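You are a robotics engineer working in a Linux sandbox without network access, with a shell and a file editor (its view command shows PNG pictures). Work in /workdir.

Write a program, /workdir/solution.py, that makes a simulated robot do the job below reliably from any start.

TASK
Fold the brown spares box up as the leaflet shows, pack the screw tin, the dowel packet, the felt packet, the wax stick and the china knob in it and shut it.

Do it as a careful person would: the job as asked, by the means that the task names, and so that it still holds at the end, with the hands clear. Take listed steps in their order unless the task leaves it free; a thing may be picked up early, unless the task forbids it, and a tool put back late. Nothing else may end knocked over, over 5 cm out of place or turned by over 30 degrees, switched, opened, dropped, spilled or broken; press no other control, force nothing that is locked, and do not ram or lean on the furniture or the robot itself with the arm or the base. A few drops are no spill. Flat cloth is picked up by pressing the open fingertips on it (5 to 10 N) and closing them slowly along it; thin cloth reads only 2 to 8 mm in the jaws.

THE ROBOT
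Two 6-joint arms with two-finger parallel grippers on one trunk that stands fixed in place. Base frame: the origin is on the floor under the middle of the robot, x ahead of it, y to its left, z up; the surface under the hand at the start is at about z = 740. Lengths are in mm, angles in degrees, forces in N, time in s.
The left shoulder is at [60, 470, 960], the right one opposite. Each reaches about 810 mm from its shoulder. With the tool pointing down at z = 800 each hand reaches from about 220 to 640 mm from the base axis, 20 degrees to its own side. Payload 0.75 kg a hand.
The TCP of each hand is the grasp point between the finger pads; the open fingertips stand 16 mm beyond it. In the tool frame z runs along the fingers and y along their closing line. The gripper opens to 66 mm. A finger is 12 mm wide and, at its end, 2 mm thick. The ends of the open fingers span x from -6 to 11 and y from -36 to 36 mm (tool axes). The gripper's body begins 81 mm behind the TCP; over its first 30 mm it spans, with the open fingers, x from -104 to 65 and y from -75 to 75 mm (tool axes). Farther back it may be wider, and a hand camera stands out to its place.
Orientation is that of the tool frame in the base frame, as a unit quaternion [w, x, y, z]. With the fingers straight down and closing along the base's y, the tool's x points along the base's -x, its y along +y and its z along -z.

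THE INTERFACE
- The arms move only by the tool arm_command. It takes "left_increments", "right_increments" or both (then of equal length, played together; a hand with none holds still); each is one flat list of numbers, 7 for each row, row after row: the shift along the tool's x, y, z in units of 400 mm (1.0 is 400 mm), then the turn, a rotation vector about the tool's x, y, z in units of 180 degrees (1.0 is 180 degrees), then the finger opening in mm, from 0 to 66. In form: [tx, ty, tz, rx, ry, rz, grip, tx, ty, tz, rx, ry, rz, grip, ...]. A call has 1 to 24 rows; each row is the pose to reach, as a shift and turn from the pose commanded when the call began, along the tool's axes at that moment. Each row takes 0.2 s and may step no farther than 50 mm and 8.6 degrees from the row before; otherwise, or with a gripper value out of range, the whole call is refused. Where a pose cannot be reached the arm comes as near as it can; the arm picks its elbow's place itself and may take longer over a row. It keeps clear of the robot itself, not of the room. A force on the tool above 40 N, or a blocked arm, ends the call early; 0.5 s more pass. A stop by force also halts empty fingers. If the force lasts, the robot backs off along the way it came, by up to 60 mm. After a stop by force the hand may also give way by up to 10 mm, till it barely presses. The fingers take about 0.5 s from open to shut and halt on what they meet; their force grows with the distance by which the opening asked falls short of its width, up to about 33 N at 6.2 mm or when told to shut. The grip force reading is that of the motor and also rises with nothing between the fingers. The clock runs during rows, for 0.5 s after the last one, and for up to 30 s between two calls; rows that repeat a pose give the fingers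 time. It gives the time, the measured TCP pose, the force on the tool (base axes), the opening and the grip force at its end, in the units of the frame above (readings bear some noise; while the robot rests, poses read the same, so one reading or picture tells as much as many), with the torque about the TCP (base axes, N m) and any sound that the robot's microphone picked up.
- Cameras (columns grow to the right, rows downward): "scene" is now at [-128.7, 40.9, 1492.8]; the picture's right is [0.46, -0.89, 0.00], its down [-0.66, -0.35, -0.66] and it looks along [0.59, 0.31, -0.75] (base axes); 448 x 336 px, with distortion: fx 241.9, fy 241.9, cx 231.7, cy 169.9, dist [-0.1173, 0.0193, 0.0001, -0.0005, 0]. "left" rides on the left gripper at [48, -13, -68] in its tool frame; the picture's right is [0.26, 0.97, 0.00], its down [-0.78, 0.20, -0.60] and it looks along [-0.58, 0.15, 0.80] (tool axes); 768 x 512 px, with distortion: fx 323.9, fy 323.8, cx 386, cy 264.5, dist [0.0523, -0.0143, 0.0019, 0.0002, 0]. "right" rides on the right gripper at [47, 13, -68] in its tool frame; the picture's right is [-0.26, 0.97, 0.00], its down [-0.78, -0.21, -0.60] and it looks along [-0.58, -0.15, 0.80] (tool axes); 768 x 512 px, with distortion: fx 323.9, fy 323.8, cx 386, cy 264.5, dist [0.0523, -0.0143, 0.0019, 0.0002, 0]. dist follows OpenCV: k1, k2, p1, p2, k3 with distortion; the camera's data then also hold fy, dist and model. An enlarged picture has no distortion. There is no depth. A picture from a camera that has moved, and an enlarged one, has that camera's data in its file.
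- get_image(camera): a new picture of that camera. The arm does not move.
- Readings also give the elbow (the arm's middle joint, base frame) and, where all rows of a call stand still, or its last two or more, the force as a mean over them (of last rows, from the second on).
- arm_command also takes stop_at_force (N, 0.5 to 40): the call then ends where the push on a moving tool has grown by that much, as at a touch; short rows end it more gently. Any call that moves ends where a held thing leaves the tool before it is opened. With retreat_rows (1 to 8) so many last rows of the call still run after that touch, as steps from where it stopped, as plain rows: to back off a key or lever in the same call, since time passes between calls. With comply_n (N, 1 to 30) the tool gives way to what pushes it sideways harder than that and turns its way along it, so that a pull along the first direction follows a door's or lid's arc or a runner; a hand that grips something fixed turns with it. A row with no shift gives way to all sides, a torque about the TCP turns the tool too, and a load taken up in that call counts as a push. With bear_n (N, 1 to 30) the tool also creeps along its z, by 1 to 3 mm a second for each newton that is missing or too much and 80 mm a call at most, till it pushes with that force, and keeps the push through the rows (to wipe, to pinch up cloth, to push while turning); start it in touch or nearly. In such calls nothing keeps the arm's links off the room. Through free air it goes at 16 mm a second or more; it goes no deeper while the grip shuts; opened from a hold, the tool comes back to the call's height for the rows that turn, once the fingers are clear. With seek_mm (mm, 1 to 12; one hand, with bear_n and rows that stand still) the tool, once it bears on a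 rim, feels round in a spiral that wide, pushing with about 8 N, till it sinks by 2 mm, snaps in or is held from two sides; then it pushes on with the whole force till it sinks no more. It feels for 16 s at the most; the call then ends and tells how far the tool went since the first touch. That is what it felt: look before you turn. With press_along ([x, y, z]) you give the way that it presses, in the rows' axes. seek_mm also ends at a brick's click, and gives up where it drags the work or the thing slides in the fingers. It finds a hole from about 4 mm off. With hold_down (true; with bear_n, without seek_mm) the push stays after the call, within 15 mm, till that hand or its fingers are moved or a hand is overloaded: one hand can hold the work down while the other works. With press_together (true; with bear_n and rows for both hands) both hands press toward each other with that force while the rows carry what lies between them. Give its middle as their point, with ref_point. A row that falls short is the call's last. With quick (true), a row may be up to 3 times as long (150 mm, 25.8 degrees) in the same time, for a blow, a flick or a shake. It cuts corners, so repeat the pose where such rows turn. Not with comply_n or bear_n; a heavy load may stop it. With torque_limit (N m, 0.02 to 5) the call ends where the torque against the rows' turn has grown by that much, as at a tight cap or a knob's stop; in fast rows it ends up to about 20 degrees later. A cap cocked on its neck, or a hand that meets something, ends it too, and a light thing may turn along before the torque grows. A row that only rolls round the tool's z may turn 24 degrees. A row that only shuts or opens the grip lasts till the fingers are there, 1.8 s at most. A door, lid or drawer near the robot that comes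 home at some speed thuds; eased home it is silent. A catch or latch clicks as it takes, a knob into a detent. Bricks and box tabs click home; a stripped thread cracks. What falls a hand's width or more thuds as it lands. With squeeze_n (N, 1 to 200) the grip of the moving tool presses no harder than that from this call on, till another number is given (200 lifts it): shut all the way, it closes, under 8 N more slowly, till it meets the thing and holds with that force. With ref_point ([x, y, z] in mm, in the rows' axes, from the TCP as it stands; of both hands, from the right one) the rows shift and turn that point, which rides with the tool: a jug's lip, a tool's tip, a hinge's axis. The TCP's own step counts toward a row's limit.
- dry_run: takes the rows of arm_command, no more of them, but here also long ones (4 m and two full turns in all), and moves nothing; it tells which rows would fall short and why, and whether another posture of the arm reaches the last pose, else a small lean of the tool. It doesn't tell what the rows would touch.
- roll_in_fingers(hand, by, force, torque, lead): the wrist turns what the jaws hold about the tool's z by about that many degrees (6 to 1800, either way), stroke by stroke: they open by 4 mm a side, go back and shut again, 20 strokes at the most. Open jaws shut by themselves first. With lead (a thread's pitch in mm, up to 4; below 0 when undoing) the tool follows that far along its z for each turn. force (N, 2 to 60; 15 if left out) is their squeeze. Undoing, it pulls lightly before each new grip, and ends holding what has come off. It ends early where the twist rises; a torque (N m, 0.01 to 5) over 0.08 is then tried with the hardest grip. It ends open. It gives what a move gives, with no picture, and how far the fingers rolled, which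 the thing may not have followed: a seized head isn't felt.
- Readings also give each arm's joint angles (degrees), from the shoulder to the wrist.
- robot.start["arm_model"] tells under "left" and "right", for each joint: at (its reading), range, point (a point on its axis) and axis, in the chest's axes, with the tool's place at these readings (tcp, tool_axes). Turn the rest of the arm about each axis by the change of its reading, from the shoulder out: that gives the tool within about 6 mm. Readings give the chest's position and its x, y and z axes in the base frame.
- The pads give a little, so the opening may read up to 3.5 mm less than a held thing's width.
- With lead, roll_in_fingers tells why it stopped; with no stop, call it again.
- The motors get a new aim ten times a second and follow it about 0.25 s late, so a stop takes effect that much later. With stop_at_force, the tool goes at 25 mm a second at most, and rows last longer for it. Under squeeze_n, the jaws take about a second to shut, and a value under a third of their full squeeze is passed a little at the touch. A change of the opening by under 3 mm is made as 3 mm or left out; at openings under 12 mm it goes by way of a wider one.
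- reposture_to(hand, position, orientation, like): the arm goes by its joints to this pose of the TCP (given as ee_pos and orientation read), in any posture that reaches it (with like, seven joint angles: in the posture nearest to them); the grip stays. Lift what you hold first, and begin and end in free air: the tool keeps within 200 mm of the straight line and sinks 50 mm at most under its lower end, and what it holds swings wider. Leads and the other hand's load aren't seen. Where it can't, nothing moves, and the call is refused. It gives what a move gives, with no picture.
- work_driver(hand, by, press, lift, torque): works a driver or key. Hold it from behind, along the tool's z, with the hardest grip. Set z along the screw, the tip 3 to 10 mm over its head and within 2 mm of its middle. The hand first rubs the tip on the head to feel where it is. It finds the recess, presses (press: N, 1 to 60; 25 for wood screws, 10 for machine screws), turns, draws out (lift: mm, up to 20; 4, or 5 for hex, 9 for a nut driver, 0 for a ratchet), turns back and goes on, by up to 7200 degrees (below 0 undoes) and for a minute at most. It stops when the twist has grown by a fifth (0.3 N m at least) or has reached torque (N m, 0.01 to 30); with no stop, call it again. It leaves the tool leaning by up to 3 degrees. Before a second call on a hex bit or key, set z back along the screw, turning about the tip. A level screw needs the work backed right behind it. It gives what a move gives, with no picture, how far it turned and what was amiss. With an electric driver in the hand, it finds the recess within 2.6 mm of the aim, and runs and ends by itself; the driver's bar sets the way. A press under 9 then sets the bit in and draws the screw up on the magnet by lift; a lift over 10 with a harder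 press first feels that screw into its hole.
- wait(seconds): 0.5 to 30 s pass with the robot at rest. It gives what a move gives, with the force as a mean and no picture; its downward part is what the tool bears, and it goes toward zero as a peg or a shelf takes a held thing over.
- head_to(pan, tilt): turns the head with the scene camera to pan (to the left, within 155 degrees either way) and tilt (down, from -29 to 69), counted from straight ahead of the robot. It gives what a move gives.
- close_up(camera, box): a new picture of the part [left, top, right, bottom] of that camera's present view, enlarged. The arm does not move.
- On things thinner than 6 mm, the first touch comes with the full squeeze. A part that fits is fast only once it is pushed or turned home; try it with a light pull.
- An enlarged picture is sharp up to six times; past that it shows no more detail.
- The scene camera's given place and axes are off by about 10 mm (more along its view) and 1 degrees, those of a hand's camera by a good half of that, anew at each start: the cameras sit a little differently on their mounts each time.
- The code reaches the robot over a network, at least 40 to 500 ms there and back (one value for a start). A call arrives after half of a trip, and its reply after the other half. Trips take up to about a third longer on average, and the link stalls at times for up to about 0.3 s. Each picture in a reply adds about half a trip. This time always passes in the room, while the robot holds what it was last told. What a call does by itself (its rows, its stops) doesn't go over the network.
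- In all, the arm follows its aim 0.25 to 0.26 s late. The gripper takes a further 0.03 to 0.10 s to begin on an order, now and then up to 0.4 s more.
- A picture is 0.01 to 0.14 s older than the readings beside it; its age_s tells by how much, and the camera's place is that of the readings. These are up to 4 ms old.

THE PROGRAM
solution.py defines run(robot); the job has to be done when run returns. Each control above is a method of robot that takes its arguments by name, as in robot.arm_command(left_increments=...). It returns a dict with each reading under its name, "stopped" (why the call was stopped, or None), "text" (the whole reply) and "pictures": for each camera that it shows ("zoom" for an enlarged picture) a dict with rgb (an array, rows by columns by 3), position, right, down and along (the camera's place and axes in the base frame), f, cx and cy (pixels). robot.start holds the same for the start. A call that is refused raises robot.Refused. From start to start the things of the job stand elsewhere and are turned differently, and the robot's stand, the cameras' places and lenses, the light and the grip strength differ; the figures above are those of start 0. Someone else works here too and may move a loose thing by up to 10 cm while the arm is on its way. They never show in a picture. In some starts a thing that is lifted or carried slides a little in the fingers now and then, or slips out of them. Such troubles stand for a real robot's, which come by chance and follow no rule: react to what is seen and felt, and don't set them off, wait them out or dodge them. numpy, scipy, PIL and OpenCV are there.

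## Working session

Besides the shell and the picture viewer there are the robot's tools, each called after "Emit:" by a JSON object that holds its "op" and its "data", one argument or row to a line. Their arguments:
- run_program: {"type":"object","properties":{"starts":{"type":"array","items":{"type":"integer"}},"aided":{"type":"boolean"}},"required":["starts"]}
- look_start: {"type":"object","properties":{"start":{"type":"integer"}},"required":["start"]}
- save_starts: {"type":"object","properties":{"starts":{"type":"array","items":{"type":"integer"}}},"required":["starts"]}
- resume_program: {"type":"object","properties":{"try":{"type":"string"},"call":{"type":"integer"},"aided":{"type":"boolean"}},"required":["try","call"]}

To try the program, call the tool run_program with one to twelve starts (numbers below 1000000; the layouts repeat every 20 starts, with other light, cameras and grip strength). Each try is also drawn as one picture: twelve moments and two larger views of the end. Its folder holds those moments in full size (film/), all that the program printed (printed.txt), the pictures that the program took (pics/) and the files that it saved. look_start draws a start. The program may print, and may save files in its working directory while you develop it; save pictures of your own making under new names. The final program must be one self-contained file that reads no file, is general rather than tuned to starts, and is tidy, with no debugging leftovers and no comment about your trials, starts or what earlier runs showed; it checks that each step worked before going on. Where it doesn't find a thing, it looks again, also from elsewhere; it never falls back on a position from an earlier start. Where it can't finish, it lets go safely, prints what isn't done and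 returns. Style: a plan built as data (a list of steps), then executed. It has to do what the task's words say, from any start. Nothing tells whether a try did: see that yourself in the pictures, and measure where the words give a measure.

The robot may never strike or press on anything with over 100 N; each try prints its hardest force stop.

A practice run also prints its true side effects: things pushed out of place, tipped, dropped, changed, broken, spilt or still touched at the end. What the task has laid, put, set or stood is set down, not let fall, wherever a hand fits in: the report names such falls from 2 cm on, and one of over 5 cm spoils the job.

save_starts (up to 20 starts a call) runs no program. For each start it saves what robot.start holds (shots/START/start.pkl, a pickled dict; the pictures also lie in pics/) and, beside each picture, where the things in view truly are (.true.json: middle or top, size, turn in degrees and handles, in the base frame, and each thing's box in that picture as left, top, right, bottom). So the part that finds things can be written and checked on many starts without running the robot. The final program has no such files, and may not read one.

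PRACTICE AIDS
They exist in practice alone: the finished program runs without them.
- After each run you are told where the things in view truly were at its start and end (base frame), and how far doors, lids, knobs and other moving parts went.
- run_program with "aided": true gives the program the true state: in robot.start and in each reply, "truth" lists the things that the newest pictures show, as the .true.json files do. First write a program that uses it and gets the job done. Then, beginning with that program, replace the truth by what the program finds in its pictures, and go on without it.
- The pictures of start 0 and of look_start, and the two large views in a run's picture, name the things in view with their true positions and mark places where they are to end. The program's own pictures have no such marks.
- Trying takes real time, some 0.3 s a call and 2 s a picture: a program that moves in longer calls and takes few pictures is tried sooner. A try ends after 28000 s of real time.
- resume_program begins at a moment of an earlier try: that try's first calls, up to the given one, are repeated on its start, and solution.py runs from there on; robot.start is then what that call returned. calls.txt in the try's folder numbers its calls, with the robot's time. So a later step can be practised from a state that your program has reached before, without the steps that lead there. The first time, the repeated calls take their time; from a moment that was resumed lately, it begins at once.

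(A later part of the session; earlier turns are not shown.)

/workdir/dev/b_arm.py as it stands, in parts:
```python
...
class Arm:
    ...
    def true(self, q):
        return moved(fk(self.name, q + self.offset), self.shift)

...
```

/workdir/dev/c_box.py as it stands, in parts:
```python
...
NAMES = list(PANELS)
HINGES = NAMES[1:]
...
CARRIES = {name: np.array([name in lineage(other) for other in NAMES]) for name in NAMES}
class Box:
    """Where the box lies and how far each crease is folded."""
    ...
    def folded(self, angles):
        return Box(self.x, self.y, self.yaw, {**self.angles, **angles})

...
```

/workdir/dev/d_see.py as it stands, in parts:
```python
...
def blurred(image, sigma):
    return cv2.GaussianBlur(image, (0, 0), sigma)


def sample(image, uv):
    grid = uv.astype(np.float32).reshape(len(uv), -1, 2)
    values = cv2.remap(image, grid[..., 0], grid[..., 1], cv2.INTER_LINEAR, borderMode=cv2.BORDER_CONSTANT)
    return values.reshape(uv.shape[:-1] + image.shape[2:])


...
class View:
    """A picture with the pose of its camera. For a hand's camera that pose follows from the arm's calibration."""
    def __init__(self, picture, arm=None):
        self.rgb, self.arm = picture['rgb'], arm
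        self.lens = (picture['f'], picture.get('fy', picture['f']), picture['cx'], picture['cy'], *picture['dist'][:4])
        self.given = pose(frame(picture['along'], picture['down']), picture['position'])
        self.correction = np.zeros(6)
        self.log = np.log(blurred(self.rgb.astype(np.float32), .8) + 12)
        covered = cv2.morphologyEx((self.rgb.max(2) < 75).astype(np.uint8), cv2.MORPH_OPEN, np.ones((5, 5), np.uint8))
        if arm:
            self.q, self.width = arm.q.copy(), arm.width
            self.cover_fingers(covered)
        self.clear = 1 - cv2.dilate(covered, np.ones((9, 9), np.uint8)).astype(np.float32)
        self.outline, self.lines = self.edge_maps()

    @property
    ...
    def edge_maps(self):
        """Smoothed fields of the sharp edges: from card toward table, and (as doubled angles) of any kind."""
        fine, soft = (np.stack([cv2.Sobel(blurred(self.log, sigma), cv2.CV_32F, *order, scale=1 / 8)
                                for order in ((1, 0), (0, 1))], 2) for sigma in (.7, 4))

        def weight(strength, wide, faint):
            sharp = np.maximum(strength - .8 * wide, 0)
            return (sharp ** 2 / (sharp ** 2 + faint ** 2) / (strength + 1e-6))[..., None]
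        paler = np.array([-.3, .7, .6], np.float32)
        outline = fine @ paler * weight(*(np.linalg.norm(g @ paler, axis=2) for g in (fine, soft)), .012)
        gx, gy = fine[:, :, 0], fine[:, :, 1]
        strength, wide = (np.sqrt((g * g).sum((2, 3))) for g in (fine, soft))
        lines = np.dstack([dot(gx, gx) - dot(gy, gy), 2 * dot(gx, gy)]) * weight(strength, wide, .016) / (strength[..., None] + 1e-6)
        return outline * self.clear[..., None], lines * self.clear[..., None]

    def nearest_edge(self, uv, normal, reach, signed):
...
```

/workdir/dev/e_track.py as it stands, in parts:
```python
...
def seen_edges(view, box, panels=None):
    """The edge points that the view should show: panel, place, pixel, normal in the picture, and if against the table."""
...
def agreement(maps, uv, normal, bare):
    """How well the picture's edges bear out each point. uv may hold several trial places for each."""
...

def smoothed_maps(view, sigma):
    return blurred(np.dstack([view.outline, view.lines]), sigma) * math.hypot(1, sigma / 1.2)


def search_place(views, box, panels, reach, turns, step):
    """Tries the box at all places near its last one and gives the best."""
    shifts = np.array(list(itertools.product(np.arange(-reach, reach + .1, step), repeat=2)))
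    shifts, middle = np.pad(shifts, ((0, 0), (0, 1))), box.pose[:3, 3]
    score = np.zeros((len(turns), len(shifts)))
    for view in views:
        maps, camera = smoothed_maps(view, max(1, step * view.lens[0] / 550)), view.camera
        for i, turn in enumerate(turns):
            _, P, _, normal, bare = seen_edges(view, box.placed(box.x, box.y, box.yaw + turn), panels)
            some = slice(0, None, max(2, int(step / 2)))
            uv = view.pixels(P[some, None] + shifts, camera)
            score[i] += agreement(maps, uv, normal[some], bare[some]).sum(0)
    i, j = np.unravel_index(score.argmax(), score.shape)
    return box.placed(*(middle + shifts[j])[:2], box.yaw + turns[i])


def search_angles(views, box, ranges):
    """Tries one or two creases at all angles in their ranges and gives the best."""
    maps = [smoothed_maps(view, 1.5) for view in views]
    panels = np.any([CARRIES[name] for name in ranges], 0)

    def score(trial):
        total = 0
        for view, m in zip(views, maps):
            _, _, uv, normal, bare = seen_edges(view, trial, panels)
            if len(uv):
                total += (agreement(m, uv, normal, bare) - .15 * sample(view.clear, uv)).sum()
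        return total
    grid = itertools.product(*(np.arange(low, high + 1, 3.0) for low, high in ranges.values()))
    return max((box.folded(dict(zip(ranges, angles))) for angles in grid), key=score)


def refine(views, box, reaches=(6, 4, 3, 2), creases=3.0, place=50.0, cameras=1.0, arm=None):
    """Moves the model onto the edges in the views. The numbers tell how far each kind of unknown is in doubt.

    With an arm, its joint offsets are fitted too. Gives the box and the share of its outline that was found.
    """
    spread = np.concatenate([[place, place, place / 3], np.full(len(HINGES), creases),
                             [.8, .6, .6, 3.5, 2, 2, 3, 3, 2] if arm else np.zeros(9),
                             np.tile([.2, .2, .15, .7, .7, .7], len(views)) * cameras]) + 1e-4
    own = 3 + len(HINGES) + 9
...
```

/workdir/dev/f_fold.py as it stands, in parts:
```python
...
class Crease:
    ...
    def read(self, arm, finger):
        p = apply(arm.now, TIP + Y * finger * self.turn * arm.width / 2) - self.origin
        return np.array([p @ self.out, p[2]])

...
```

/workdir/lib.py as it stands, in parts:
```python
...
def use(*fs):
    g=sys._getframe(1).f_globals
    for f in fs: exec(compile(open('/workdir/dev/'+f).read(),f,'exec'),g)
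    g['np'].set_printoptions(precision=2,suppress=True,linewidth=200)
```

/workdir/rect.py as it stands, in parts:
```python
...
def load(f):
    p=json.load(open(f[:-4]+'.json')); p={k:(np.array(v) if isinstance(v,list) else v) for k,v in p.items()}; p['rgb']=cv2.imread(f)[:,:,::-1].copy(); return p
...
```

```bash
cd /workdir; cat dev/g_job.py dev/h_dev.py lib.py
```

```text
# ---------------------------------------------------------------- the job

SIGHT = unit([-.21, .055, 1.085])
PARKED = {'left': pose(DOWN, (330, 560, 1080)), 'right': pose(DOWN, (350, -450, 1000))}
# Camera place, point looked at and turn of the hand, about the middle of the blank.
CALIBRATION_VIEWS = {
    'left': [((-120, 0, 330), (-60, 0), -15), ((-200, -60, 260), (20, 0), -15), ((50, 40, 260), (-90, 0), -15),
             ((0, -150, 300), (0, -100), 75), ((0, -230, 240), (0, -20), 75), ((-150, 60, 260), (20, 130), 75),
             ((20, 0, 300), (-10, 0), 140), ((-120, 120, 260), (0, 0), 140), ((-60, -170, 260), (0, 0), -150),
             ((-160, -50, 260), (20, -100), -105), ((0, 200, 280), (0, 140), -105), ((0, 250, 240), (0, 30), -105)],
}
# The same for a look at the box, in its own frame.
LOOKS = [((-170, -50, 330), (-50, 0), -15), ((-10, 150, 320), (60, 60), -15), ((20, -190, 290), (0, -70), 75)]


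def view_pose(arm, eye, target, turn):
    """The hand's pose that shows the target in the part of the picture that the fingers leave free."""
    sight = SIGHT * [1, -SIDE[arm.name], 1]
    R = rz(turn) @ DOWN
    now, wanted = R @ sight, unit(target - eye)
    R = from_rotvec(unit(np.cross(now, wanted)) * math.degrees(math.acos(min(1, now @ wanted)))) @ R
    return at(R, arm.mount[:3, 3], eye)


class Job:
    def __init__(self, robot):
        self.robot = robot
        self.left, self.right = Arm(robot, 'left'), Arm(robot, 'right')
        self.box = self.first = self.edge = None

    def picture(self, arm):
        arm.wait(.5)
        return View(self.robot.get_image(camera=arm.name)['pictures'][arm.name], arm)

    def pictures_from(self, arm, origin, spots):
        for eye, target, turn in spots:
            T = view_pose(arm, apply(origin, eye), apply(origin, (*target, 0)), turn + yaw_of(origin))
            if arm.room(T) > 3:
                arm.travel(T, height=min(T[2, 3], TABLE + 190))
                yield self.picture(arm)

    def find_blank(self):
        self.right.swing(PARKED['right'])
        scene = View(self.robot.start['pictures']['scene'])
        self.box, found = find_blank(scene)
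        self.edge = table_edge(scene, self.box) - self.box.x
        return found > .4

    def calibrate(self, name):
        arm = getattr(self, name)
        origin = pose(np.eye(3), apply(self.box.pose, (0, 60, 0)))
        views = []
        for view in self.pictures_from(arm, origin, CALIBRATION_VIEWS[name]):
            if not views:
                grips = [view]
                for opening in (45, 25):
                    arm.path([(arm.aim, opening)], hold=4)
                    grips.append(self.picture(arm))
                arm.path([(arm.aim, OPEN)], hold=3)
                arm.mount = fit_mount(name, grips)
                self.box = search_place([view], self.box, None, 90, np.arange(-10, 11, 2), 5)
            views.append(view)
            self.box, found = refine(views, self.box, (30, 18, 10, 6, 3) if len(views) < 6 else (8, 4), creases=0, arm=arm)
        self.box, found = refine(views, self.box, (4, 3, 2), creases=0, arm=arm)
        self.first = self.box
        self.edge += self.box.x
        print('calibrated', len(views), round(found, 2), arm.offset, arm.shift)
        return found > .7

    def look(self, ranges=None, v=0):
        pass

    def attempt(self, move, *args):
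        try:
            return move(self.left, *args)
        except Trouble as trouble:
            print(f'Trying again: {trouble}')
            self.left.let_go()

    def raise_flap(self, name, top, least):
        v = 190 if 'lid' in name else 0
        for _ in range(8):
            angle = self.box[name] + (self.box['inner wall'] if name == 'wall top' else 0)
            if angle >= least:
                return True
            crease = Crease(self.left, self.box, name, along=0 if PANELS[name][2][0] else 10)
            if angle < 7:
                self.attempt(lift, crease)
            else:
                self.attempt(squeeze, crease, angle, top)
            self.look({name: (-3, 100)}, v)
        return False

    def raise_sides(self):
        first, second = 'left side', 'right side'
        if self.box.x - self.edge < 180:
            first, second = second, first
        return (self.raise_flap(first, 150, 84) and self.centre(first, 30, 8) and self.raise_flap(second, 150, 84))

    def centre(self, wall, dy, within, yaw=0, x=None):
        """Slides the box by a wall to where there is room round it, if it is not there."""
        goal = (x or self.edge + 180, self.first.y + dy, yaw)
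        for _ in range(3):
            if math.dist(goal[:2], (self.box.x, self.box.y)) < within + 8 and abs(self.box.yaw - yaw) < 4 + within / 5:
                return True
            self.attempt(slide, self.box, wall, self.box.placed(*goal))
            self.box = self.box.placed(*goal)
            self.look()
        return False

    def fold_ear(self, name):
        for _ in range(4):
            if self.box[name] >= 76:
                return True
            self.attempt(sweep_ear, self.box, name)
            self.look({name: (-9, 110)})
        return False

    def square_side(self, name):
        for _ in range(3):
            if self.box[name] >= 85:
                return True
            self.attempt(squeeze, Crease(self.left, self.box, name), self.box[name], 95)
            self.look({name: (40, 100)})
        return self.box[name] >= 80

    def roll_front(self):
        self.attempt(roll_over, self.box)
        self.look()
        return self.box['inner wall'] > 80

    def crease_back(self):
        self.attempt(tip_up, self.box)
        self.look({'back wall': (0, 70)})
        return self.box['back wall'] > 18

    def shut(self):
        self.attempt(shut_lid, self.box)
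        self.look()
        return self.box['lid'] > 85


PLAN = [
    ('find the blank', Job.find_blank),
    ('calibrate the left arm', Job.calibrate, 'left'),
    ('raise the sides', Job.raise_sides),
    ('fold the left front ear in', Job.fold_ear, 'left front ear'),
    ('fold the right front ear in', Job.fold_ear, 'right front ear'),
    ('fold the left back ear in', Job.fold_ear, 'left back ear'),
    ('fold the right back ear in', Job.fold_ear, 'right back ear'),
    ('make room', Job.centre, 'left side', 30, 25),
    ('crease the top of the front wall', Job.raise_flap, 'wall top', 150, 82),
    ('raise the front wall', Job.raise_flap, 'front wall', 115, 59),
    ('square the left side', Job.square_side, 'left side'),
    ('square the right side', Job.square_side, 'right side'),
    ('roll the front wall over the ears', Job.roll_front),
    ('make room for the lid', Job.centre, 'front wall', -50, 8),
    ('crease the flap', Job.raise_flap, 'lid flap', 122, 64),
    ('crease the left wing', Job.raise_flap, 'left lid wing', 150, 85),
    ('crease the right wing', Job.raise_flap, 'right lid wing', 150, 85),
    ('put the box back in its place', Job.centre, 'front wall', 8, 5),
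    ('crease the back wall', Job.crease_back),
]


import pickle
np.set_printoptions(precision=1, suppress=True, linewidth=200)
def truth(r): return {t['name'].replace('brown spares box ', ''): t for t in r.get('truth', [])}
ANG = dict.fromkeys(HINGES, 0.0); GAUGE = [np.eye(4)]; LOG = []; SHOWN = {}; VERBOSE = []
SHORT = {n: ''.join(w[0] for w in n.split()) + ('d' if n == 'lid' else '') for n in NAMES}
def true_box(T):
    for n, t in T.items():
        if n in ANG and 'now' in t: ANG[n] = t['now']
    PP = Box(0, 0, 0, ANG).panels(); A = []; W = []
    if 'brown spares box' in T: A.append((0, 0, 0)); W.append(T['brown spares box']['centre'])
    for n, t in T.items():
        if n in ANG and 'pivot' in t:
            par, a, way, poly = PANELS[n]
            if all(p in T for p in lineage(par)[:-1]) and 'ear' not in n and 'wing' not in n:
                A.append(apply(PP[n], (a[0], 0, 0) if way[0] else (0, a[1], 0))); W.append(t['pivot'])
    if not A: return None
    A, W = np.array(A, float)[:, :2], np.array(W, float)[:, :2]; a, w = A - A.mean(0), W - W.mean(0)
    yaw = bearing([(a * w).sum(), (a[:, 0] * w[:, 1] - a[:, 1] * w[:, 0]).sum()]) if len(A) > 1 else T.get('brown spares box', {}).get('yaw', 0)
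    B = pose(rz(yaw), (*(W.mean(0) - rz(yaw)[:2, :2] @ A.mean(0)), 741.4))
    for hidden, child in (('front wall', 'wall top'), ('back wall', 'lid')):
        if hidden not in T and child in T:
            q = apply(inv(B), T[child]['pivot']); ANG[hidden] = bearing([abs(q[1]) - 81.6, q[2]])
    B = GAUGE[0] @ B
    return Box(B[0, 3], B[1, 3], yaw_of(B), ANG)
def changes(b):
    out = ' '.join('%s=%.0f' % (SHORT[n], a) for n, a in b.angles.items() if abs(a - SHOWN.get(n, 0)) > 2.5)
    SHOWN.update({n: a for n, a in b.angles.items() if abs(a - SHOWN.get(n, 0)) > 2.5}); return out
def note(arm, tag):
    b = true_box(truth(arm.reply)) if 'truth' in arm.reply else None
    heard = 'click ' if 'click' in arm.reply['text'] else ''
    if any(tag.startswith(v) for v in VERBOSE): print('\n ', tag, 'w%.0f' % arm.width, 'F', arm.force.round().astype(int), b and 'B %.0f %.0f %.0f' % (b.x, b.y, b.yaw), heard, end=' ')
    else: print(tag, heard, end='')
    if b: print('(%s)' % changes(b), end=' ')
def dump(job):
    job.left.robot = job.right.robot = None
    a = [dict(vars(x), reply=None) for x in (job.left, job.right)]; job.left.robot = job.right.robot = job.robot
    return dict(arms=a, box=job.box and vars(job.box), first=job.first and vars(job.first), edge=job.edge, gauge=GAUGE[0], ang=dict(ANG), calls=CALLS[0], extra={k: v for k, v in vars(job).items() if k in ('places', 'packed', 'tray', 'calibrated')})
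CALLS = [0]
class Counted:
    def __init__(s, robot): s.r = robot; s.start = robot.start; s.Refused = robot.Refused
    def __getattr__(s, n):
        def call(**kw): CALLS[0] += 1; return getattr(s.r, n)(**kw)
        return call
_picture = Job.picture
def picture(self, arm):
    v = _picture(self, arm); v.call = CALLS[0]; arm.wait(.5); v.truth = truth(arm.reply)
    LOG.append(dict(kind='view', call=v.call, hand=arm.name, q=v.q, width=v.width, lens=v.lens, truth=v.truth, offset=arm.offset, shift=arm.shift, mount=arm.mount)); return v
Job.picture = picture
def aided_look(self, ranges=None, v=0):
    views = list(self.pictures_from(self.left, self.box.pose @ pose(np.eye(3), (0, v, 0)), LOOKS)); T = {}
    for w in views: T.update(w.truth)
    b = true_box(T); LOG.append(dict(kind='look', calls=[w.call for w in views], prior=vars(self.box), true=vars(b), ranges=ranges, seen=list(T)))
    self.box = b; print('=%s' % changes(b), end=' | ')
def run(robot):
    job = Job(Counted(robot)); start = 0
    if RESUME:
        s = [e for e in pickle.load(open('/workdir/runs/%s/log.pkl' % RESUME[0], 'rb')) if e['kind'] == 'step' and e['i'] == RESUME[1]][0]; start = s['i']; CALLS[0] = s['calls']
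        for arm, a in zip((job.left, job.right), s['arms']): vars(arm).update(a, robot=job.robot, reply=robot.start)
        mk = lambda d: d and Box(d['x'], d['y'], d['yaw'], d['angles'])
        job.box, job.first, job.edge, GAUGE[0] = mk(s['box']), mk(s['first']), s['edge'], s['gauge']; ANG.update(s['ang']); SHOWN.update(ANG); vars(job).update(s['extra'])
    try:
        for i, (what, step, *args) in list(enumerate(PLAN))[start:STOP]:
            LOG.append(dict(kind='step', i=i, **dump(job))); print('\n%d@%d' % (i, CALLS[0]), end=' ')
            ok = step(job, *args)
            if what == 'calibrate the left arm' and 'truth' in robot.start:
                T = {}
                for e in LOG: T.update(e.get('truth', {}))
                b = true_box(T); GAUGE[0] = job.box.pose @ inv(b.pose)
            if not ok: print('FAILED', what); break
        else: LOG.append(dict(kind='step', i=i + 1, **dump(job))); print('\n%d@%d' % (i + 1, CALLS[0]))
    finally: pickle.dump(LOG, open('log.pkl', 'wb'))
import pickle,glob,json,os,sys
def use(*fs):
    g=sys._getframe(1).f_globals
    for f in fs: exec(compile(open('/workdir/dev/'+f).read(),f,'exec'),g)
    g['np'].set_printoptions(precision=2,suppress=True,linewidth=200)
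```

```bash
cd /workdir; ls v | head -50; ls runs | tail -5; ls runs/083_start3 runs/083_start3/pics | head -30; ls runs/083_start3/pics | wc -l; cat old/aid.py | sed -n 1,140p
```

```text
leaf.png
m.png
m2.png
s.png
scenes0.png
scenes1.png
079_start1
080_start1
081_start1
082_start1
083_start3
runs/083_start3:
calls.txt
film
film.png
log.pkl
pics
printed.txt
solution.py

runs/083_start3/pics:
000_left.json
000_left.png
000_right.json
000_right.png
000_scene.json
000_scene.png
005_left.json
005_left.png
010_left.json
010_left.png
015_left.json
015_left.png
021_left.json
021_left.png
026_left.json
026_left.png
031_left.json
031_left.png
036_left.json
036_left.png
320

def cs(a): return math.cos(math.radians(a)), math.sin(math.radians(a))
ANG = {n: 0.0 for n in NAMES}
def true_state(r):
    T = truth(r)
    for n, t in T.items():
        if n in ANG and 'now' in t: ANG[n] = t['now']
    PP = panel_poses(ANG); A = []; W = []
    if 'brown spares box' in T: A.append((0, 0, 0)); W.append(T['brown spares box']['centre'])
    for n, t in T.items():
        if n in ANG and 'pivot' in t:
            par, a, way, poly = PANELS[n]; chain_ = []
            while par != 'base': chain_.append(par); par = PANELS[par][0]
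            if all(p in T for p in chain_) and 'ear' not in n and 'wing' not in n:
                A.append(apply(PP[n], (a[0], 0, 0) if way[0] else (0, a[1], 0))); W.append(t['pivot'])
    A, W = np.array(A, float)[:, :2], np.array(W, float)[:, :2]
    a, w = A - A.mean(0), W - W.mean(0)
    yaw = math.degrees(math.atan2((a[:, 0] * w[:, 1] - a[:, 1] * w[:, 0]).sum(), (a * w).sum())) if len(A) > 1 else T['brown spares box']['yaw']
    R = rz(yaw); p = W.mean(0) - R[:2, :2] @ A.mean(0)
    B = pose(R, (*p, 741.5))
    for hidden, child in (('front wall', 'wall top'), ('front wall', 'inner wall'), ('back wall', 'lid')):
        if hidden not in T and child in T:
            q = apply(inv(B), T[child]['pivot']); ANG[hidden] = math.degrees(math.atan2(q[2], abs(q[1]) - 81.6))
            if child == 'inner wall': ANG[hidden] -= math.degrees(math.atan2(6.8 * cs(ANG['wall top'])[1], 55 + 6.8 * cs(ANG['wall top'])[0]))
    return B, dict(ANG)
SHORT = {n: ''.join(w[0] for w in n.split()) + ('d' if n == 'lid' else '') for n in NAMES}
def show(L, tag, r=None):
    r = r or L.r; B, A = true_state(r); b = truth(r).get('brown spares box', {})
    extra = [l for l in L.r['text'].split('\n') if not l.startswith(('left_', 'right_', 'time_s', 'chest', 'head pan', 'left joints allow', 'right joints allow', 'stops so', 'stopped'))]
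    print(tag, 'e', L.error()[0].round().astype(int), 'w%.0f g%.0f' % (L.width, L.r[L.name + '_finger_force']), 'F', L.force.round().astype(int),
          'B %.0f %.0f %.0f' % (B[0, 3], B[1, 3], math.degrees(math.atan2(B[1, 0], B[0, 0]))), 't%s' % b['tilt'] if b.get('tilt') else '',
          ' '.join('%s=%.0f' % (SHORT[n], a) for n, a in A.items() if abs(a) > 1.5 and SHOWN.get(n) != round(a)), extra or '')
    SHOWN.update({n: round(a) for n, a in A.items()})
SHOWN = {}

def state(L):
    L.robot.get_image(camera='left'); r1 = L.robot.wait(seconds=.5); true_state(r1)
    L.robot.get_image(camera='scene'); L.take(L.robot.wait(seconds=.5)); r = dict(truth=r1['truth'] + L.r['truth'])
    B, A = true_state(r); print('  =', ' '.join('%s=%.0f' % (SHORT[n], a) for n, a in A.items() if abs(a) > 1.5 and SEEN.get(n) != round(a)), end=' | '); SEEN.update({n: round(a) for n, a in A.items()})
    return B, A
SEEN = {}
def attempt(L, f):
    try: f()
    except Stopped as e: 
        show(L, 'STOP %s' % str(e).replace('(left hand)', '')[11:64]); recover(L); STOPS.append(e)
        if len(STOPS) > 3: raise SystemExit
STOPS = []
def crease(L, name, B):
    parent, point, way, poly = PANELS[name]; poly = np.array(poly)
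    length = ((poly - point) @ way).max()
    if 'wing' in name: point = (point[0], 222)
    if name == 'inner wall': length = 53.4
    if name == 'wall top': length = 60.2
    if name == 'front wall': length = 56.4 + 6.8 * cs(ANG['wall top'])[0]
    c = Crease(B, point, way, length, 1)
    if name in ('inner wall', 'wall top'): c.deepest = 45
    def poses(turn):
        c.turn = turn; return [c.tool(a, 60, (-10, 0), -1) for a in (0, 25, 50)]
    c.turn = turn_for(L, poses)
    if way[1]: c.h += 10 * inv(B)[:3, :3] @ c.tool(0, 0, (0, 0), 1)[:3, 0]
    return c
def raise_flap(L, name, top=146, goal=80, wait=6, tries=6):
    for i in range(tries):
        B, A = state(L); b = A['inner wall'] + A['wall top'] if name in ('inner wall', 'wall top') else A[name]; c = crease(L, name, B)
        if b >= goal: break
        attempt(L, lambda: lift(L, c, W=56 if name == 'inner wall' else 66) if b < 7 else squeeze(L, c, b, top, wait=wait))
def fold_ear(L, name, goal=86, tries=2):
    for i in range(tries):
        B, A = state(L)
        if A[name] >= goal: break
        attempt(L, lambda: ear(L, B, name, A))
def pack_aided(L, B):
    Arm(L.robot,'right').repost(pose(DOWN,(350,-450,1000)))
    for name, spot, w in (('screw tin', (-45, 32), 49), ('dowel packet', (38, 32), 34), ('felt packet', (-52, -32), 40), ('wax stick', (2, -30), 22), ('china knob', (52, -32), 33)):
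        t = dict(ITEMS1)[name]; p = np.array([*t[:2], 745.5]); yaw = t[2]
        for tilt in range(0, 50, 5):
            R = rz(yaw + 180) @ ry(tilt) @ DOWN; R = R @ rz(180)
            if L.reaches(at(R, (3.3, 0, 16), p + 70 * Z), 8) and L.reaches(at(R, (3.3, 0, 16), p), 8): break
        G = at(R, (3.3, 0, 16), p + Z * tilt * .12); up = lambda T, h: pose(T[:3, :3], T[:3, 3] + h * Z)
        (travel(L, up(G, 85), 66, 950) if w == 49 else L.path([(up(G, 85), 66)], mm=35))
        t = truth(L.robot.get_image(camera='left')).get(name) or truth(L.robot.wait(seconds=.5))[name]; G[:2, 3] += np.array(t['centre'][:2]) - p[:2]
        L.path([up(G, 85)]); L.path([G], mm=12); L.path([(G, 0)], hold=6, squeeze_n=8); print(L.width, end=' ')
        D = at(rz(90) @ ry(tilt) @ DOWN @ rz(180), (3.3, 0, 16), apply(B, (*spot, 3 + tilt * .12)))
        L.path([up(G, 85), up(D, 85)], mm=35); L.path([D], mm=12); L.path([(D, L.width + 14)], hold=3); L.path([up(D, 85)])
ITEMS1 = {'screw tin': (453, 96, -96), 'dowel packet': (359, 80, -90), 'felt packet': (442, 12, -104), 'wax stick': (347, -35, -101), 'china knob': (437, -66, -96)}
```

View /workdir/start0/pics/000_scene.png

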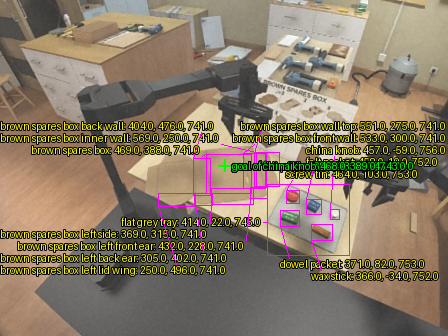

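View /workdir/v/leaf.png

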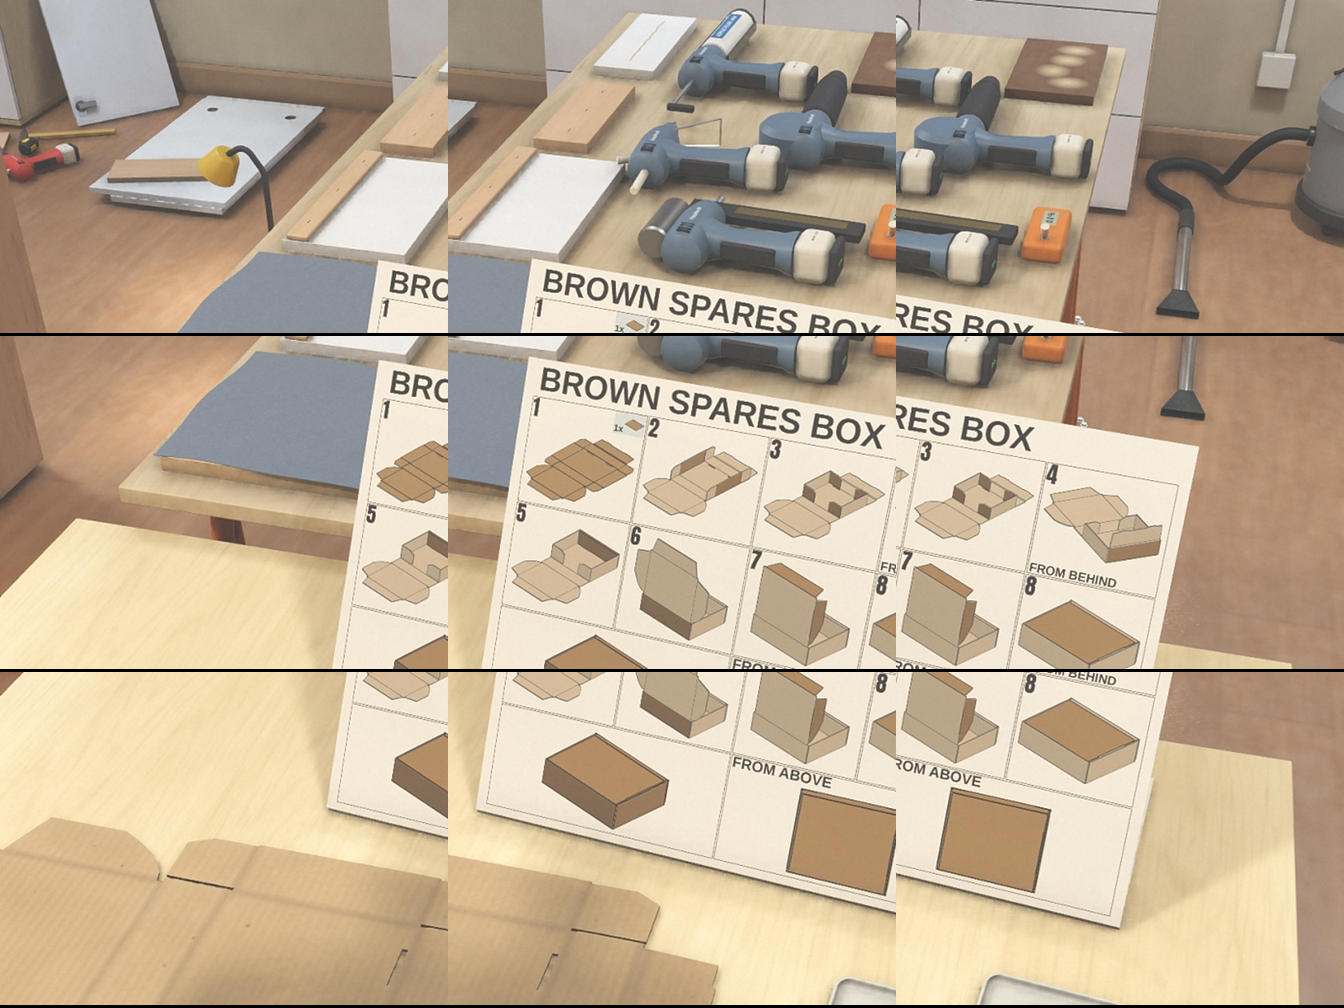

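```bash
cd /workdir; cat runs/083_start3/printed.txt | cut -c1-900; cat t13.py | head -30; python3 -c "
import json;print(json.dumps(json.load(open('shots/0/pics/000_scene.true.json')))[:3000])"
```

```text
0@0 
1@1 calibrated 11 0.94 [ 0.   0.2 -0.4 -1.8  0.6  2.4] [ 0.  -0.  -0.7]

2@56 lifted (ls=11) = | sq62 (ls=61) =ls=31 | sq121 (ls=120) =ls=69 | sq150 (ls=145 lfe=-25 lbe=-25) =ls=84 lfe=-10 lbe=-10 | sq150 (ls=146 lfe=-28 lbe=-27) =ls=86 lfe=-12 lbe=-12 | Trying again: the left side is not between the fingers
= | = | lifted (rs=11) = | sq62 (rs=61) =rs=32 | sq121 (rs=122) =rs=68 | sq149 (rs=140 rfe=-11 rbe=-11) =rs=82 rfe=-0 rbe=-0 | sq149 (rs=145 rfe=-23 rbe=-23) =rs=85 rfe=-8 rbe=-8 | 
3@387 ear149 (ls=78 lfe=142) =ls=73 lfe=83 | 
4@418 ear149 (rs=94 rfe=94) = | 
5@449 ear136 (ls=79 lbe=141) =ls=74 rs=86 rfe=55 lbe=82 | 
6@480 ear150 (rs=79 rbe=144) =rs=73 rbe=84 | 
7@511 =ls=86 | 
8@531 lifted (wt=3) = | lifted (wt=34 iw=15) =wt=14 iw=-1 | sq61 (wt=49 iw=13) =wt=24 iw=1 | sq77 (wt=56 iw=9) =wt=29 iw=0 | sq83 (wt=78 iw=10) =wt=42 iw=1 | sq122 (rfe=70 wt=116 iw=10) =rfe=55 wt=65 iw=1 | sq149 (rs=76 lfe=90 rfe=90 wt=149 iw=4) =lfe=83 rfe=55 wt=85 iw=2 | 
9@731 lifted (rs=73 rfe=74 fw=49 wt=91) =rfe=55 fw=24 wt=86 | sq79 (ls=84 lfe=88 rfe=100 fw=80 wt=72) =lfe=83 rfe=58 fw=31 wt=74 | sq89 (rs=68 lfe=97 rfe=108 fw=91 wt=53 iw=-2) =lfe=83 rfe=64 fw=40 wt=74 | sq114 (ls=58 rs=58 lfe=144 rfe=144 fw=110 wt=59) =ls=69 rs=69 lfe=87 rfe=82 fw=52 wt=72 | sq115 (ls=56 rs=56 lfe=141 rfe=141 fw=110 wt=55) =ls=69 rs=69 lfe=88 rfe=84 fw=58 wt=71 | sq115 (ls=55 rs=55 lfe=152 rfe=152 fw=114 wt=52) =ls=69 rs=69 lfe=90 rfe=89 fw=62 wt=70 | 
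10@898 sq95 (ls=92) =ls=86 | 
11@922 sq94 (rs=92) =rs=86 | 
12@946 
  roof w59 F [ 0 -1  2] B 436 513 -4  (rs=89 lfe=105 rfe=105 fw=87 wt=90 iw=3) 
  a10 w50 F [-2 -1 12] B 435 512 -4  (ls=91 rs=91 wt=93 iw=6) 
  a20 w50 F [-6  2 22] B 435 512 -4  (wt=90 iw=11) 
  a35 w45 F [-11   1  30] B 437 512 -3  (wt=82 iw=25) 
  a50 w36 F [1 1 4] B 435 512 -4  (lfe=92 rfe=92 fw=90 wt=97 iw=43) 
  a65 w26 F [-1  0  4] B 437 513 -4  (iw=56) 
  pinch1 w8 F [0 0 3] B 436 515 -4  (wt=73 iw=107) 
  open w40 F [-1  0  1] B 436 515 -4 click  (wt=82 iw=97) = | 
13@973 = | 
14@993 lifted () = | lifted (lf=57) =lf=29 | sq121 (lf=126) =lf=71 | 
15@1087 lifted () = | lifted () = | lifted (llw=56) =llw=29 | sq122 (llw=124) =llw=70 | sq149 (llw=157) =llw=90 | 
16@1241 Trying again: a path leaves the reach of the arm
=rlw=6 | Trying again: a path leaves the reach of the arm
=rlw=19 | sq82 (rlw=74) =rlw=39 | sq150 (rlw=152) =rlw=88 | 
17@1356 =wt=85 iw=94 | 
18@1376 tipped (rbe=97 wt=88 bw=91) =rbe=84 iw=91 bw=33 ld=3 | 
19@1400
from lib import *; use('a_base.py','b_arm.py','c_box.py','d_see.py','e_track.py'); import time
class Fake(Arm):
    def __init__(s,name): s.name=name; s.offset,s.shift,s.mount=np.zeros(6),np.zeros(3),MOUNT[name]
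def mk(e,arm,w):
    p={**e['pic'],'rgb':cv2.imdecode(e['pic']['rgb'],1)}
    arm.q=ik(arm.name,pose(frame(p['along'],p['down']),p['position'])@inv(MOUNT[arm.name]),ik(arm.name,e['cmd'])); arm.width=w
    return View(p,arm)
TR={13:(463.3,361.9,.37),1:(451.2,395.7,5.94),2:(431.8,387.2,-4.68)}
for s in (13,1,2):
    log=pickle.load(open(f'runs/007_start{s}/log.pkl','rb')); t0=time.time()
    L=Fake('left'); L.mount=fit_mount('left',[mk(e,L,w) for e,w in zip(log[:3],(66,45,25))]); D=inv(MOUNT['left'])@L.mount; print(rotvec(D[:3,:3]),D[:3,3])
    V=[mk(e,L,66) for e in log[12:]]; res=[]
    for sub in (V[:11],V[11:]):
        L.offset,L.shift=np.zeros(6),np.zeros(3); box=Box(TR[s][0]+20,TR[s][1]-20,TR[s][2]+2); done=[]
        for v in sub:
            if len(done)<3: 
                b1=search_place([v],box,None,70,np.arange(-8,9,2),5); b1,q=refine([v],b1,(14,9,6,4,3,2),creases=0,cameras=20); print(round(q,2),end=' ')
            done.append(v)
        box=search_place(sub[:1],box,None,70,np.arange(-8,9,2),5)
        box,q=refine(sub,box,(30,20,14,9,6,4,3,2,2),creases=0,arm=L); print(s,round(q,2),L.offset,L.shift,np.array([box.x,box.y,box.yaw]),'%.0fs'%(time.time()-t0))
{"time_s": 0.0, "things": [{"name": "brown spares box", "centre": [469.0, 388.0, 741.0], "size": [193.0, 163.0, 3.0], "yaw": 36.0, "tilt": 0, "foot_top_z": [740.0, 743.0], "box": [206, 154, 251, 193]}, {"name": "screw tin", "centre": [464.0, 103.0, 753.0], "size": [49.0, 49.0, 19.0], "yaw": -92.0, "tilt": 0, "foot_top_z": [744.0, 763.0], "box": [286, 190, 299, 203]}, {"name": "brown spares box inside", "top": [468.0, 389.0, 743.0], "size": [166.0, 126.0], "yaw": 36.0}, {"name": "dowel packet", "centre": [371.0, 82.0, 753.0], "size": [60.0, 34.0, 18.0], "yaw": -86.0, "tilt": 0, "foot_top_z": [744.0, 762.0], "box":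 [280, 210, 299, 226]}, {"name": "felt packet", "centre": [458.0, 19.0, 752.0], "size": [40.0, 40.0, 17.0], "yaw": -100.0, "tilt": 0, "foot_top_z": [744.0, 761.0], "box": [306, 199, 321, 214]}, {"name": "wax stick", "centre": [366.0, -34.0, 752.0], "size": [62.0, 22.0, 17.0], "yaw": -97.0, "tilt": 0, "foot_top_z": [744.0, 761.0], "box": [311, 224, 332, 240]}, {"name": "china knob", "centre": [457.0, -59.0, 756.0], "size": [33.0, 33.0, 24.0], "yaw": -92.0, "tilt": 0, "foot_top_z": [744.0, 768.0], "box": [330, 209, 339, 219]}, {"name": "flat grey tray", "centre": [414.0, 22.0, 745.0], "size": [250.0, 200.0, 10.0], "yaw": -92.0, "tilt": 0, "foot_top_z": [740.0, 750.0], "box": [267, 184, 349, 255]}, {"name": "brown spares box left side", "centre": [369.0, 315.0, 741.0], "moves": "turns", "axis": [-0.59, 0.81, 0.0], "pivot": [391.0, 331.0, 741.0], "now": 0.0, "shut_open": [90.0, 0.0], "box": [211, 188, 253, 204]}, {"name": "brown spares box left front ear", "centre": [432.0, 228.0, 741.0], "handles": [[454.0, 216.0, 741.0]], "moves": "turns", "axis": [-0.81, -0.59, 0.0], "pivot": [414.0, 251.0, 741.0], "now": -0.0, "shut_open": [90.0, 0.0], "box": [250, 187, 267, 198]}, {"name": "brown spares box left back ear", "centre": [305.0, 402.0, 741.0], "handles": [[301.0, 426.0, 741.0]], "moves": "turns", "axis": [0.81, 0.59, 0.0], "pivot": [322.0, 378.0, 741.0], "now": 0.0, "shut_open": [90.0, 0.0], "box": [195, 193, 212, 205]}, {"name": "brown spares box front wall", "centre": [533.0, 300.0, 741.0], "moves": "turns", "axis": [-0.81, -0.59, 0.0], "pivot": [517.0, 322.0, 741.0], "now": -0.0, "shut_open": [90.0, 0.0], "box": [243, 153, 265, 188]}, {"name": "brown spares box wall top", "centre": [551.0, 275.0, 741.0], "moves": "turns", "axis": [-0.81, -0.59, 0.0], "pivot": [549.0, 278.0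, 741.0], "now": -0.0, "shut_open": [90.0, 0.0], "box": [254, 153, 266, 186]}, {"name": "brown spares box inner wall", "centre": [569.0, 250.0, 741.0], "handles": [[581.0, 235.0, 741.0]], "moves": "turns", "axis": [-0.81, -0.59, 0.0], "pivot": [553.0, 272.0, 741.0], "now": -0.0, "shut_open": [90.0, 0.0], "box": [256, 152, 279, 186]}, {"name": "brown spares box back wall", "centre": [404.0, 476.0, 741.0], "moves": "turns", "axis": [0.81, 0.59, 0.0], "pivot": [421.0, 454.0, 741.0], "now": -0.0, "shut_open": [90.0, 0.0], "box": [193, 158, 210, 195]}, {"name": "brown spares b
```

```bash
cd /workdir; cat >> dev/e_track.py <<'EOF'


def track(views, box, ranges):
    """Finds the box again after a move. ranges holds the creases that the move was meant for, with their likely angles."""
    steady = ~np.any([CARRIES[name] for name in ranges] + [np.zeros(len(NAMES), bool)], 0)
    best = (box, -1)
    for reach, turn in ((36, 8), (130, 32)):
        trial = search_place(views, box, steady, reach, np.arange(-turn, turn + 1, 2 + reach // 100), 4 + 4 * (reach // 100))
        trial = search_place(views, trial, steady, 6, np.arange(-1.5, 1.6, .75), 1.5)
        for name in list(ranges) + [name for name in HINGES if name not in ranges]:
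            low, high = ranges.get(name, (trial[name] - 21, trial[name] + 21))
            trial = search_angle(views, trial, name, low, high, name not in ranges)
        best = max(best, refine(views, trial), key=lambda result: result[1])
        if best[1] > .7:
            break
    return best
EOF
python3 - <<'EOF'
import re
s=open('/workdir/dev/e_track.py').read()
a=s.index('def search_angles'); b=s.index('def refine')
s=s[:a]+'''def search_angle(views, box, name, low, high, likely_same):
    """Tries a crease at all angles in a range and gives the best."""
    def score(angle):
        total = -(1 + .1 * abs(angle - box[name])) * (likely_same and angle != box[name])
        for view in views:
            _, _, uv, normal, bare = seen_edges(view, box.folded({name: angle}), CARRIES[name])
            if len(uv):
                total += (agreement(view.maps, uv, normal, bare) - .15 * sample(view.clear, uv)).sum()
        return total
    return box.folded({name: max(np.arange(low, high + 1, 3.0), key=score)})


'''+s[b:]
open('/workdir/dev/e_track.py','w').write(s)
s=open('/workdir/dev/d_see.py').read()
s=s.replace("""        self.outline, self.lines = self.edge_maps()
""","""        self.edges = self.edge_maps()
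        self.maps = self.smoothed(1.5)
""").replace("""        return outline * self.clear[..., None], lines * self.clear[..., None]
""","""        return np.dstack([outline, lines]) * self.clear[..., None]

    def smoothed(self, sigma):
        return blurred(self.edges, sigma) * math.hypot(1, sigma / 1.2)
""")
open('/workdir/dev/d_see.py','w').write(s)
s=open('/workdir/dev/e_track.py').read()
a=s.index('def smoothed_maps'); b=s.index('def search_place')
s=s[:a]+s[b:]
s=s.replace("smoothed_maps(view, max(1, step * view.lens[0] / 550))","view.smoothed(max(1, step * view.lens[0] / 550))")
open('/workdir/dev/e_track.py','w').write(s)
EOF
cat > off.py <<'EOF'
from lib import *; use('a_base.py','b_arm.py','c_box.py','d_see.py','e_track.py'); import time
SHORT = {n: ''.join(w[0] for w in n.split()) + ('d' if n == 'lid' else '') for n in NAMES}
class Fake(Arm):
    def __init__(s,e): s.name=e['hand']; s.offset,s.shift,s.mount,s.q,s.width=e['offset'],e['shift'],e['mount'],e['q'],e['width']
def load(run):
    d=glob.glob(f'/workdir/runs/{run:03d}_*')[0]; L=pickle.load(open(d+'/log.pkl','rb'))
    return d,{e['call']:e for e in L if e['kind']=='view'},[e for e in L if e['kind']=='look'],L
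def view(d,e):
    f=e['lens']; rgb=cv2.imread(f"{d}/pics/{e['call']:03d}_{e['hand']}.png")[...,::-1].copy()
    return View(dict(rgb=rgb,f=f[0],fy=f[1],cx=f[2],cy=f[3],dist=list(f[4:]),along=Z,down=Y,position=(0,0,0)),Fake(e))
mk=lambda d: Box(d['x'],d['y'],d['yaw'],d['angles'])
def draw(v,boxes,cols=((255,0,0),(0,160,255))):
    im=v.rgb.copy()
    for b,c in zip(boxes,cols):
        for p in seen_edges(v,b)[2]: cv2.circle(im,tuple(int(round(a)) for a in p),1,c,-1)
    return im
def show(ims,out='v/m.png',cols=3,w=512):
    ims=[cv2.resize(i,(w,int(w*i.shape[0]/i.shape[1])),interpolation=cv2.INTER_AREA) for i in ims]
    while len(ims)%cols: ims.append(ims[0]*0)
    cv2.imwrite(out,np.vstack([np.hstack(ims[i:i+cols]) for i in range(0,len(ims),cols)])[...,::-1])
def diff(b,t,seen=None,lim=3):
    return '%.0f %.0f %.1f '%(b.x-t.x,b.y-t.y,b.yaw-t.yaw)+' '.join('%s%s %.0f/%.0f'%(SHORT[n],'' if seen is None or n in seen else '?',b[n],t[n]) for n in HINGES if abs(b[n]-t[n])>lim)
EOF
cat > t15.py <<'EOF'
from off import *
d,V,K,L=load(int(sys.argv[1])); box=None
for i,k in enumerate(K):
    t0=time.time(); vs=[view(d,V[c]) for c in k['calls']]; p=mk(k['prior']); t=mk(k['true'])
    if box is not None: p=Box(p.x,p.y,p.yaw,box.angles)
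    r=k['ranges'] or {}
    if not r and t['inner wall']>60 and p['inner wall']<30: p=p.folded({'front wall':90,'wall top':85,'inner wall':95})
    box,q=track(vs,p,r)
    print(i,len(vs),[SHORT[n] for n in r],'%.2f'%q,diff(box,t,k['seen']),'%.0fs'%(time.time()-t0),flush=True)
EOF
python3 t15.py 83
```

```text
[ WARN:0@1.473] global loadsave.cpp:275 findDecoder imread_('/workdir/runs/083_start3/pics/080_left.png'): can't open/read file: check file path/integrity
Traceback (most recent call last):
  File "/workdir/t15.py", line 4, in <module>
    t0=time.time(); vs=[view(d,V[c]) for c in k['calls']]; p=mk(k['prior']); t=mk(k['true'])
                        ~~~~^^^^^^^^
  File "/workdir/off.py", line 9, in view
    f=e['lens']; rgb=cv2.imread(f"{d}/pics/{e['call']:03d}_{e['hand']}.png")[...,::-1].copy()
                     ~~~~~~~~~~~~~~~~~~~~~~~~~~~~~~~~~~~~~~~~~~~~~~~~~~~~~~~^^^^^^^^^^
TypeError: 'NoneType' object is not subscriptable
```

```bash
cd /workdir; ls runs/083_start3/pics/*.png | xargs -n1 basename | tr '\n' ' ' | cut -c1-700; echo; python3 -c "
from off import *
d,V,K,L=load(83); print(list(V)[:40])"; sed -n '1,12p;76,86p' runs/083_start3/calls.txt | cut -c1-120
```

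```text
000_left.png 000_right.png 000_scene.png 005_left.png 010_left.png 015_left.png 021_left.png 026_left.png 031_left.png 036_left.png 041_left.png 046_left.png 052_left.png 058_left.png 063_left.png 068_left.png 099_left.png 1005_left.png 1009_left.png 1013_left.png 1032_left.png 1036_left.png 1040_left.png 104_left.png 1053_left.png 1057_left.png 1061_left.png 1086_left.png 1090_left.png 1094_left.png 109_left.png 1120_left.png 1124_left.png 1128_left.png 1148_left.png 1152_left.png 1157_left.png 1182_left.png 1186_left.png 1190_left.png 1216_left.png 1220_left.png 1224_left.png 1249_left.png 1253_left.png 1257_left.png 1278_left.png 1282_left.png 1286_left.png 1305_left.png 1309_left.png 131

[4, 8, 12, 17, 21, 25, 29, 33, 37, 42, 47, 51, 55, 80, 84, 88, 106, 110, 114, 135, 139, 143, 162, 166, 170, 190, 194, 198, 208, 212, 216, 228, 232, 236, 263, 267, 271, 290, 294, 298]
1 2.2 s reposture_to
2 5.0 s reposture_to
3 6.3 s wait
4 6.6 s get_image
5 8.1 s wait
6 10.1 s arm_command
7 11.4 s wait
8 11.7 s get_image
9 13.3 s wait
10 15.3 s arm_command
11 16.6 s wait
12 16.9 s get_image
76 108.3 s arm_command
77 109.9 s arm_command
78 112.1 s reposture_to
79 113.4 s wait
80 113.7 s get_image
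81 115.3 s wait
82 117.4 s reposture_to
83 118.7 s wait
84 119.0 s get_image
85 120.5 s wait
86 123.3 s reposture_to
```

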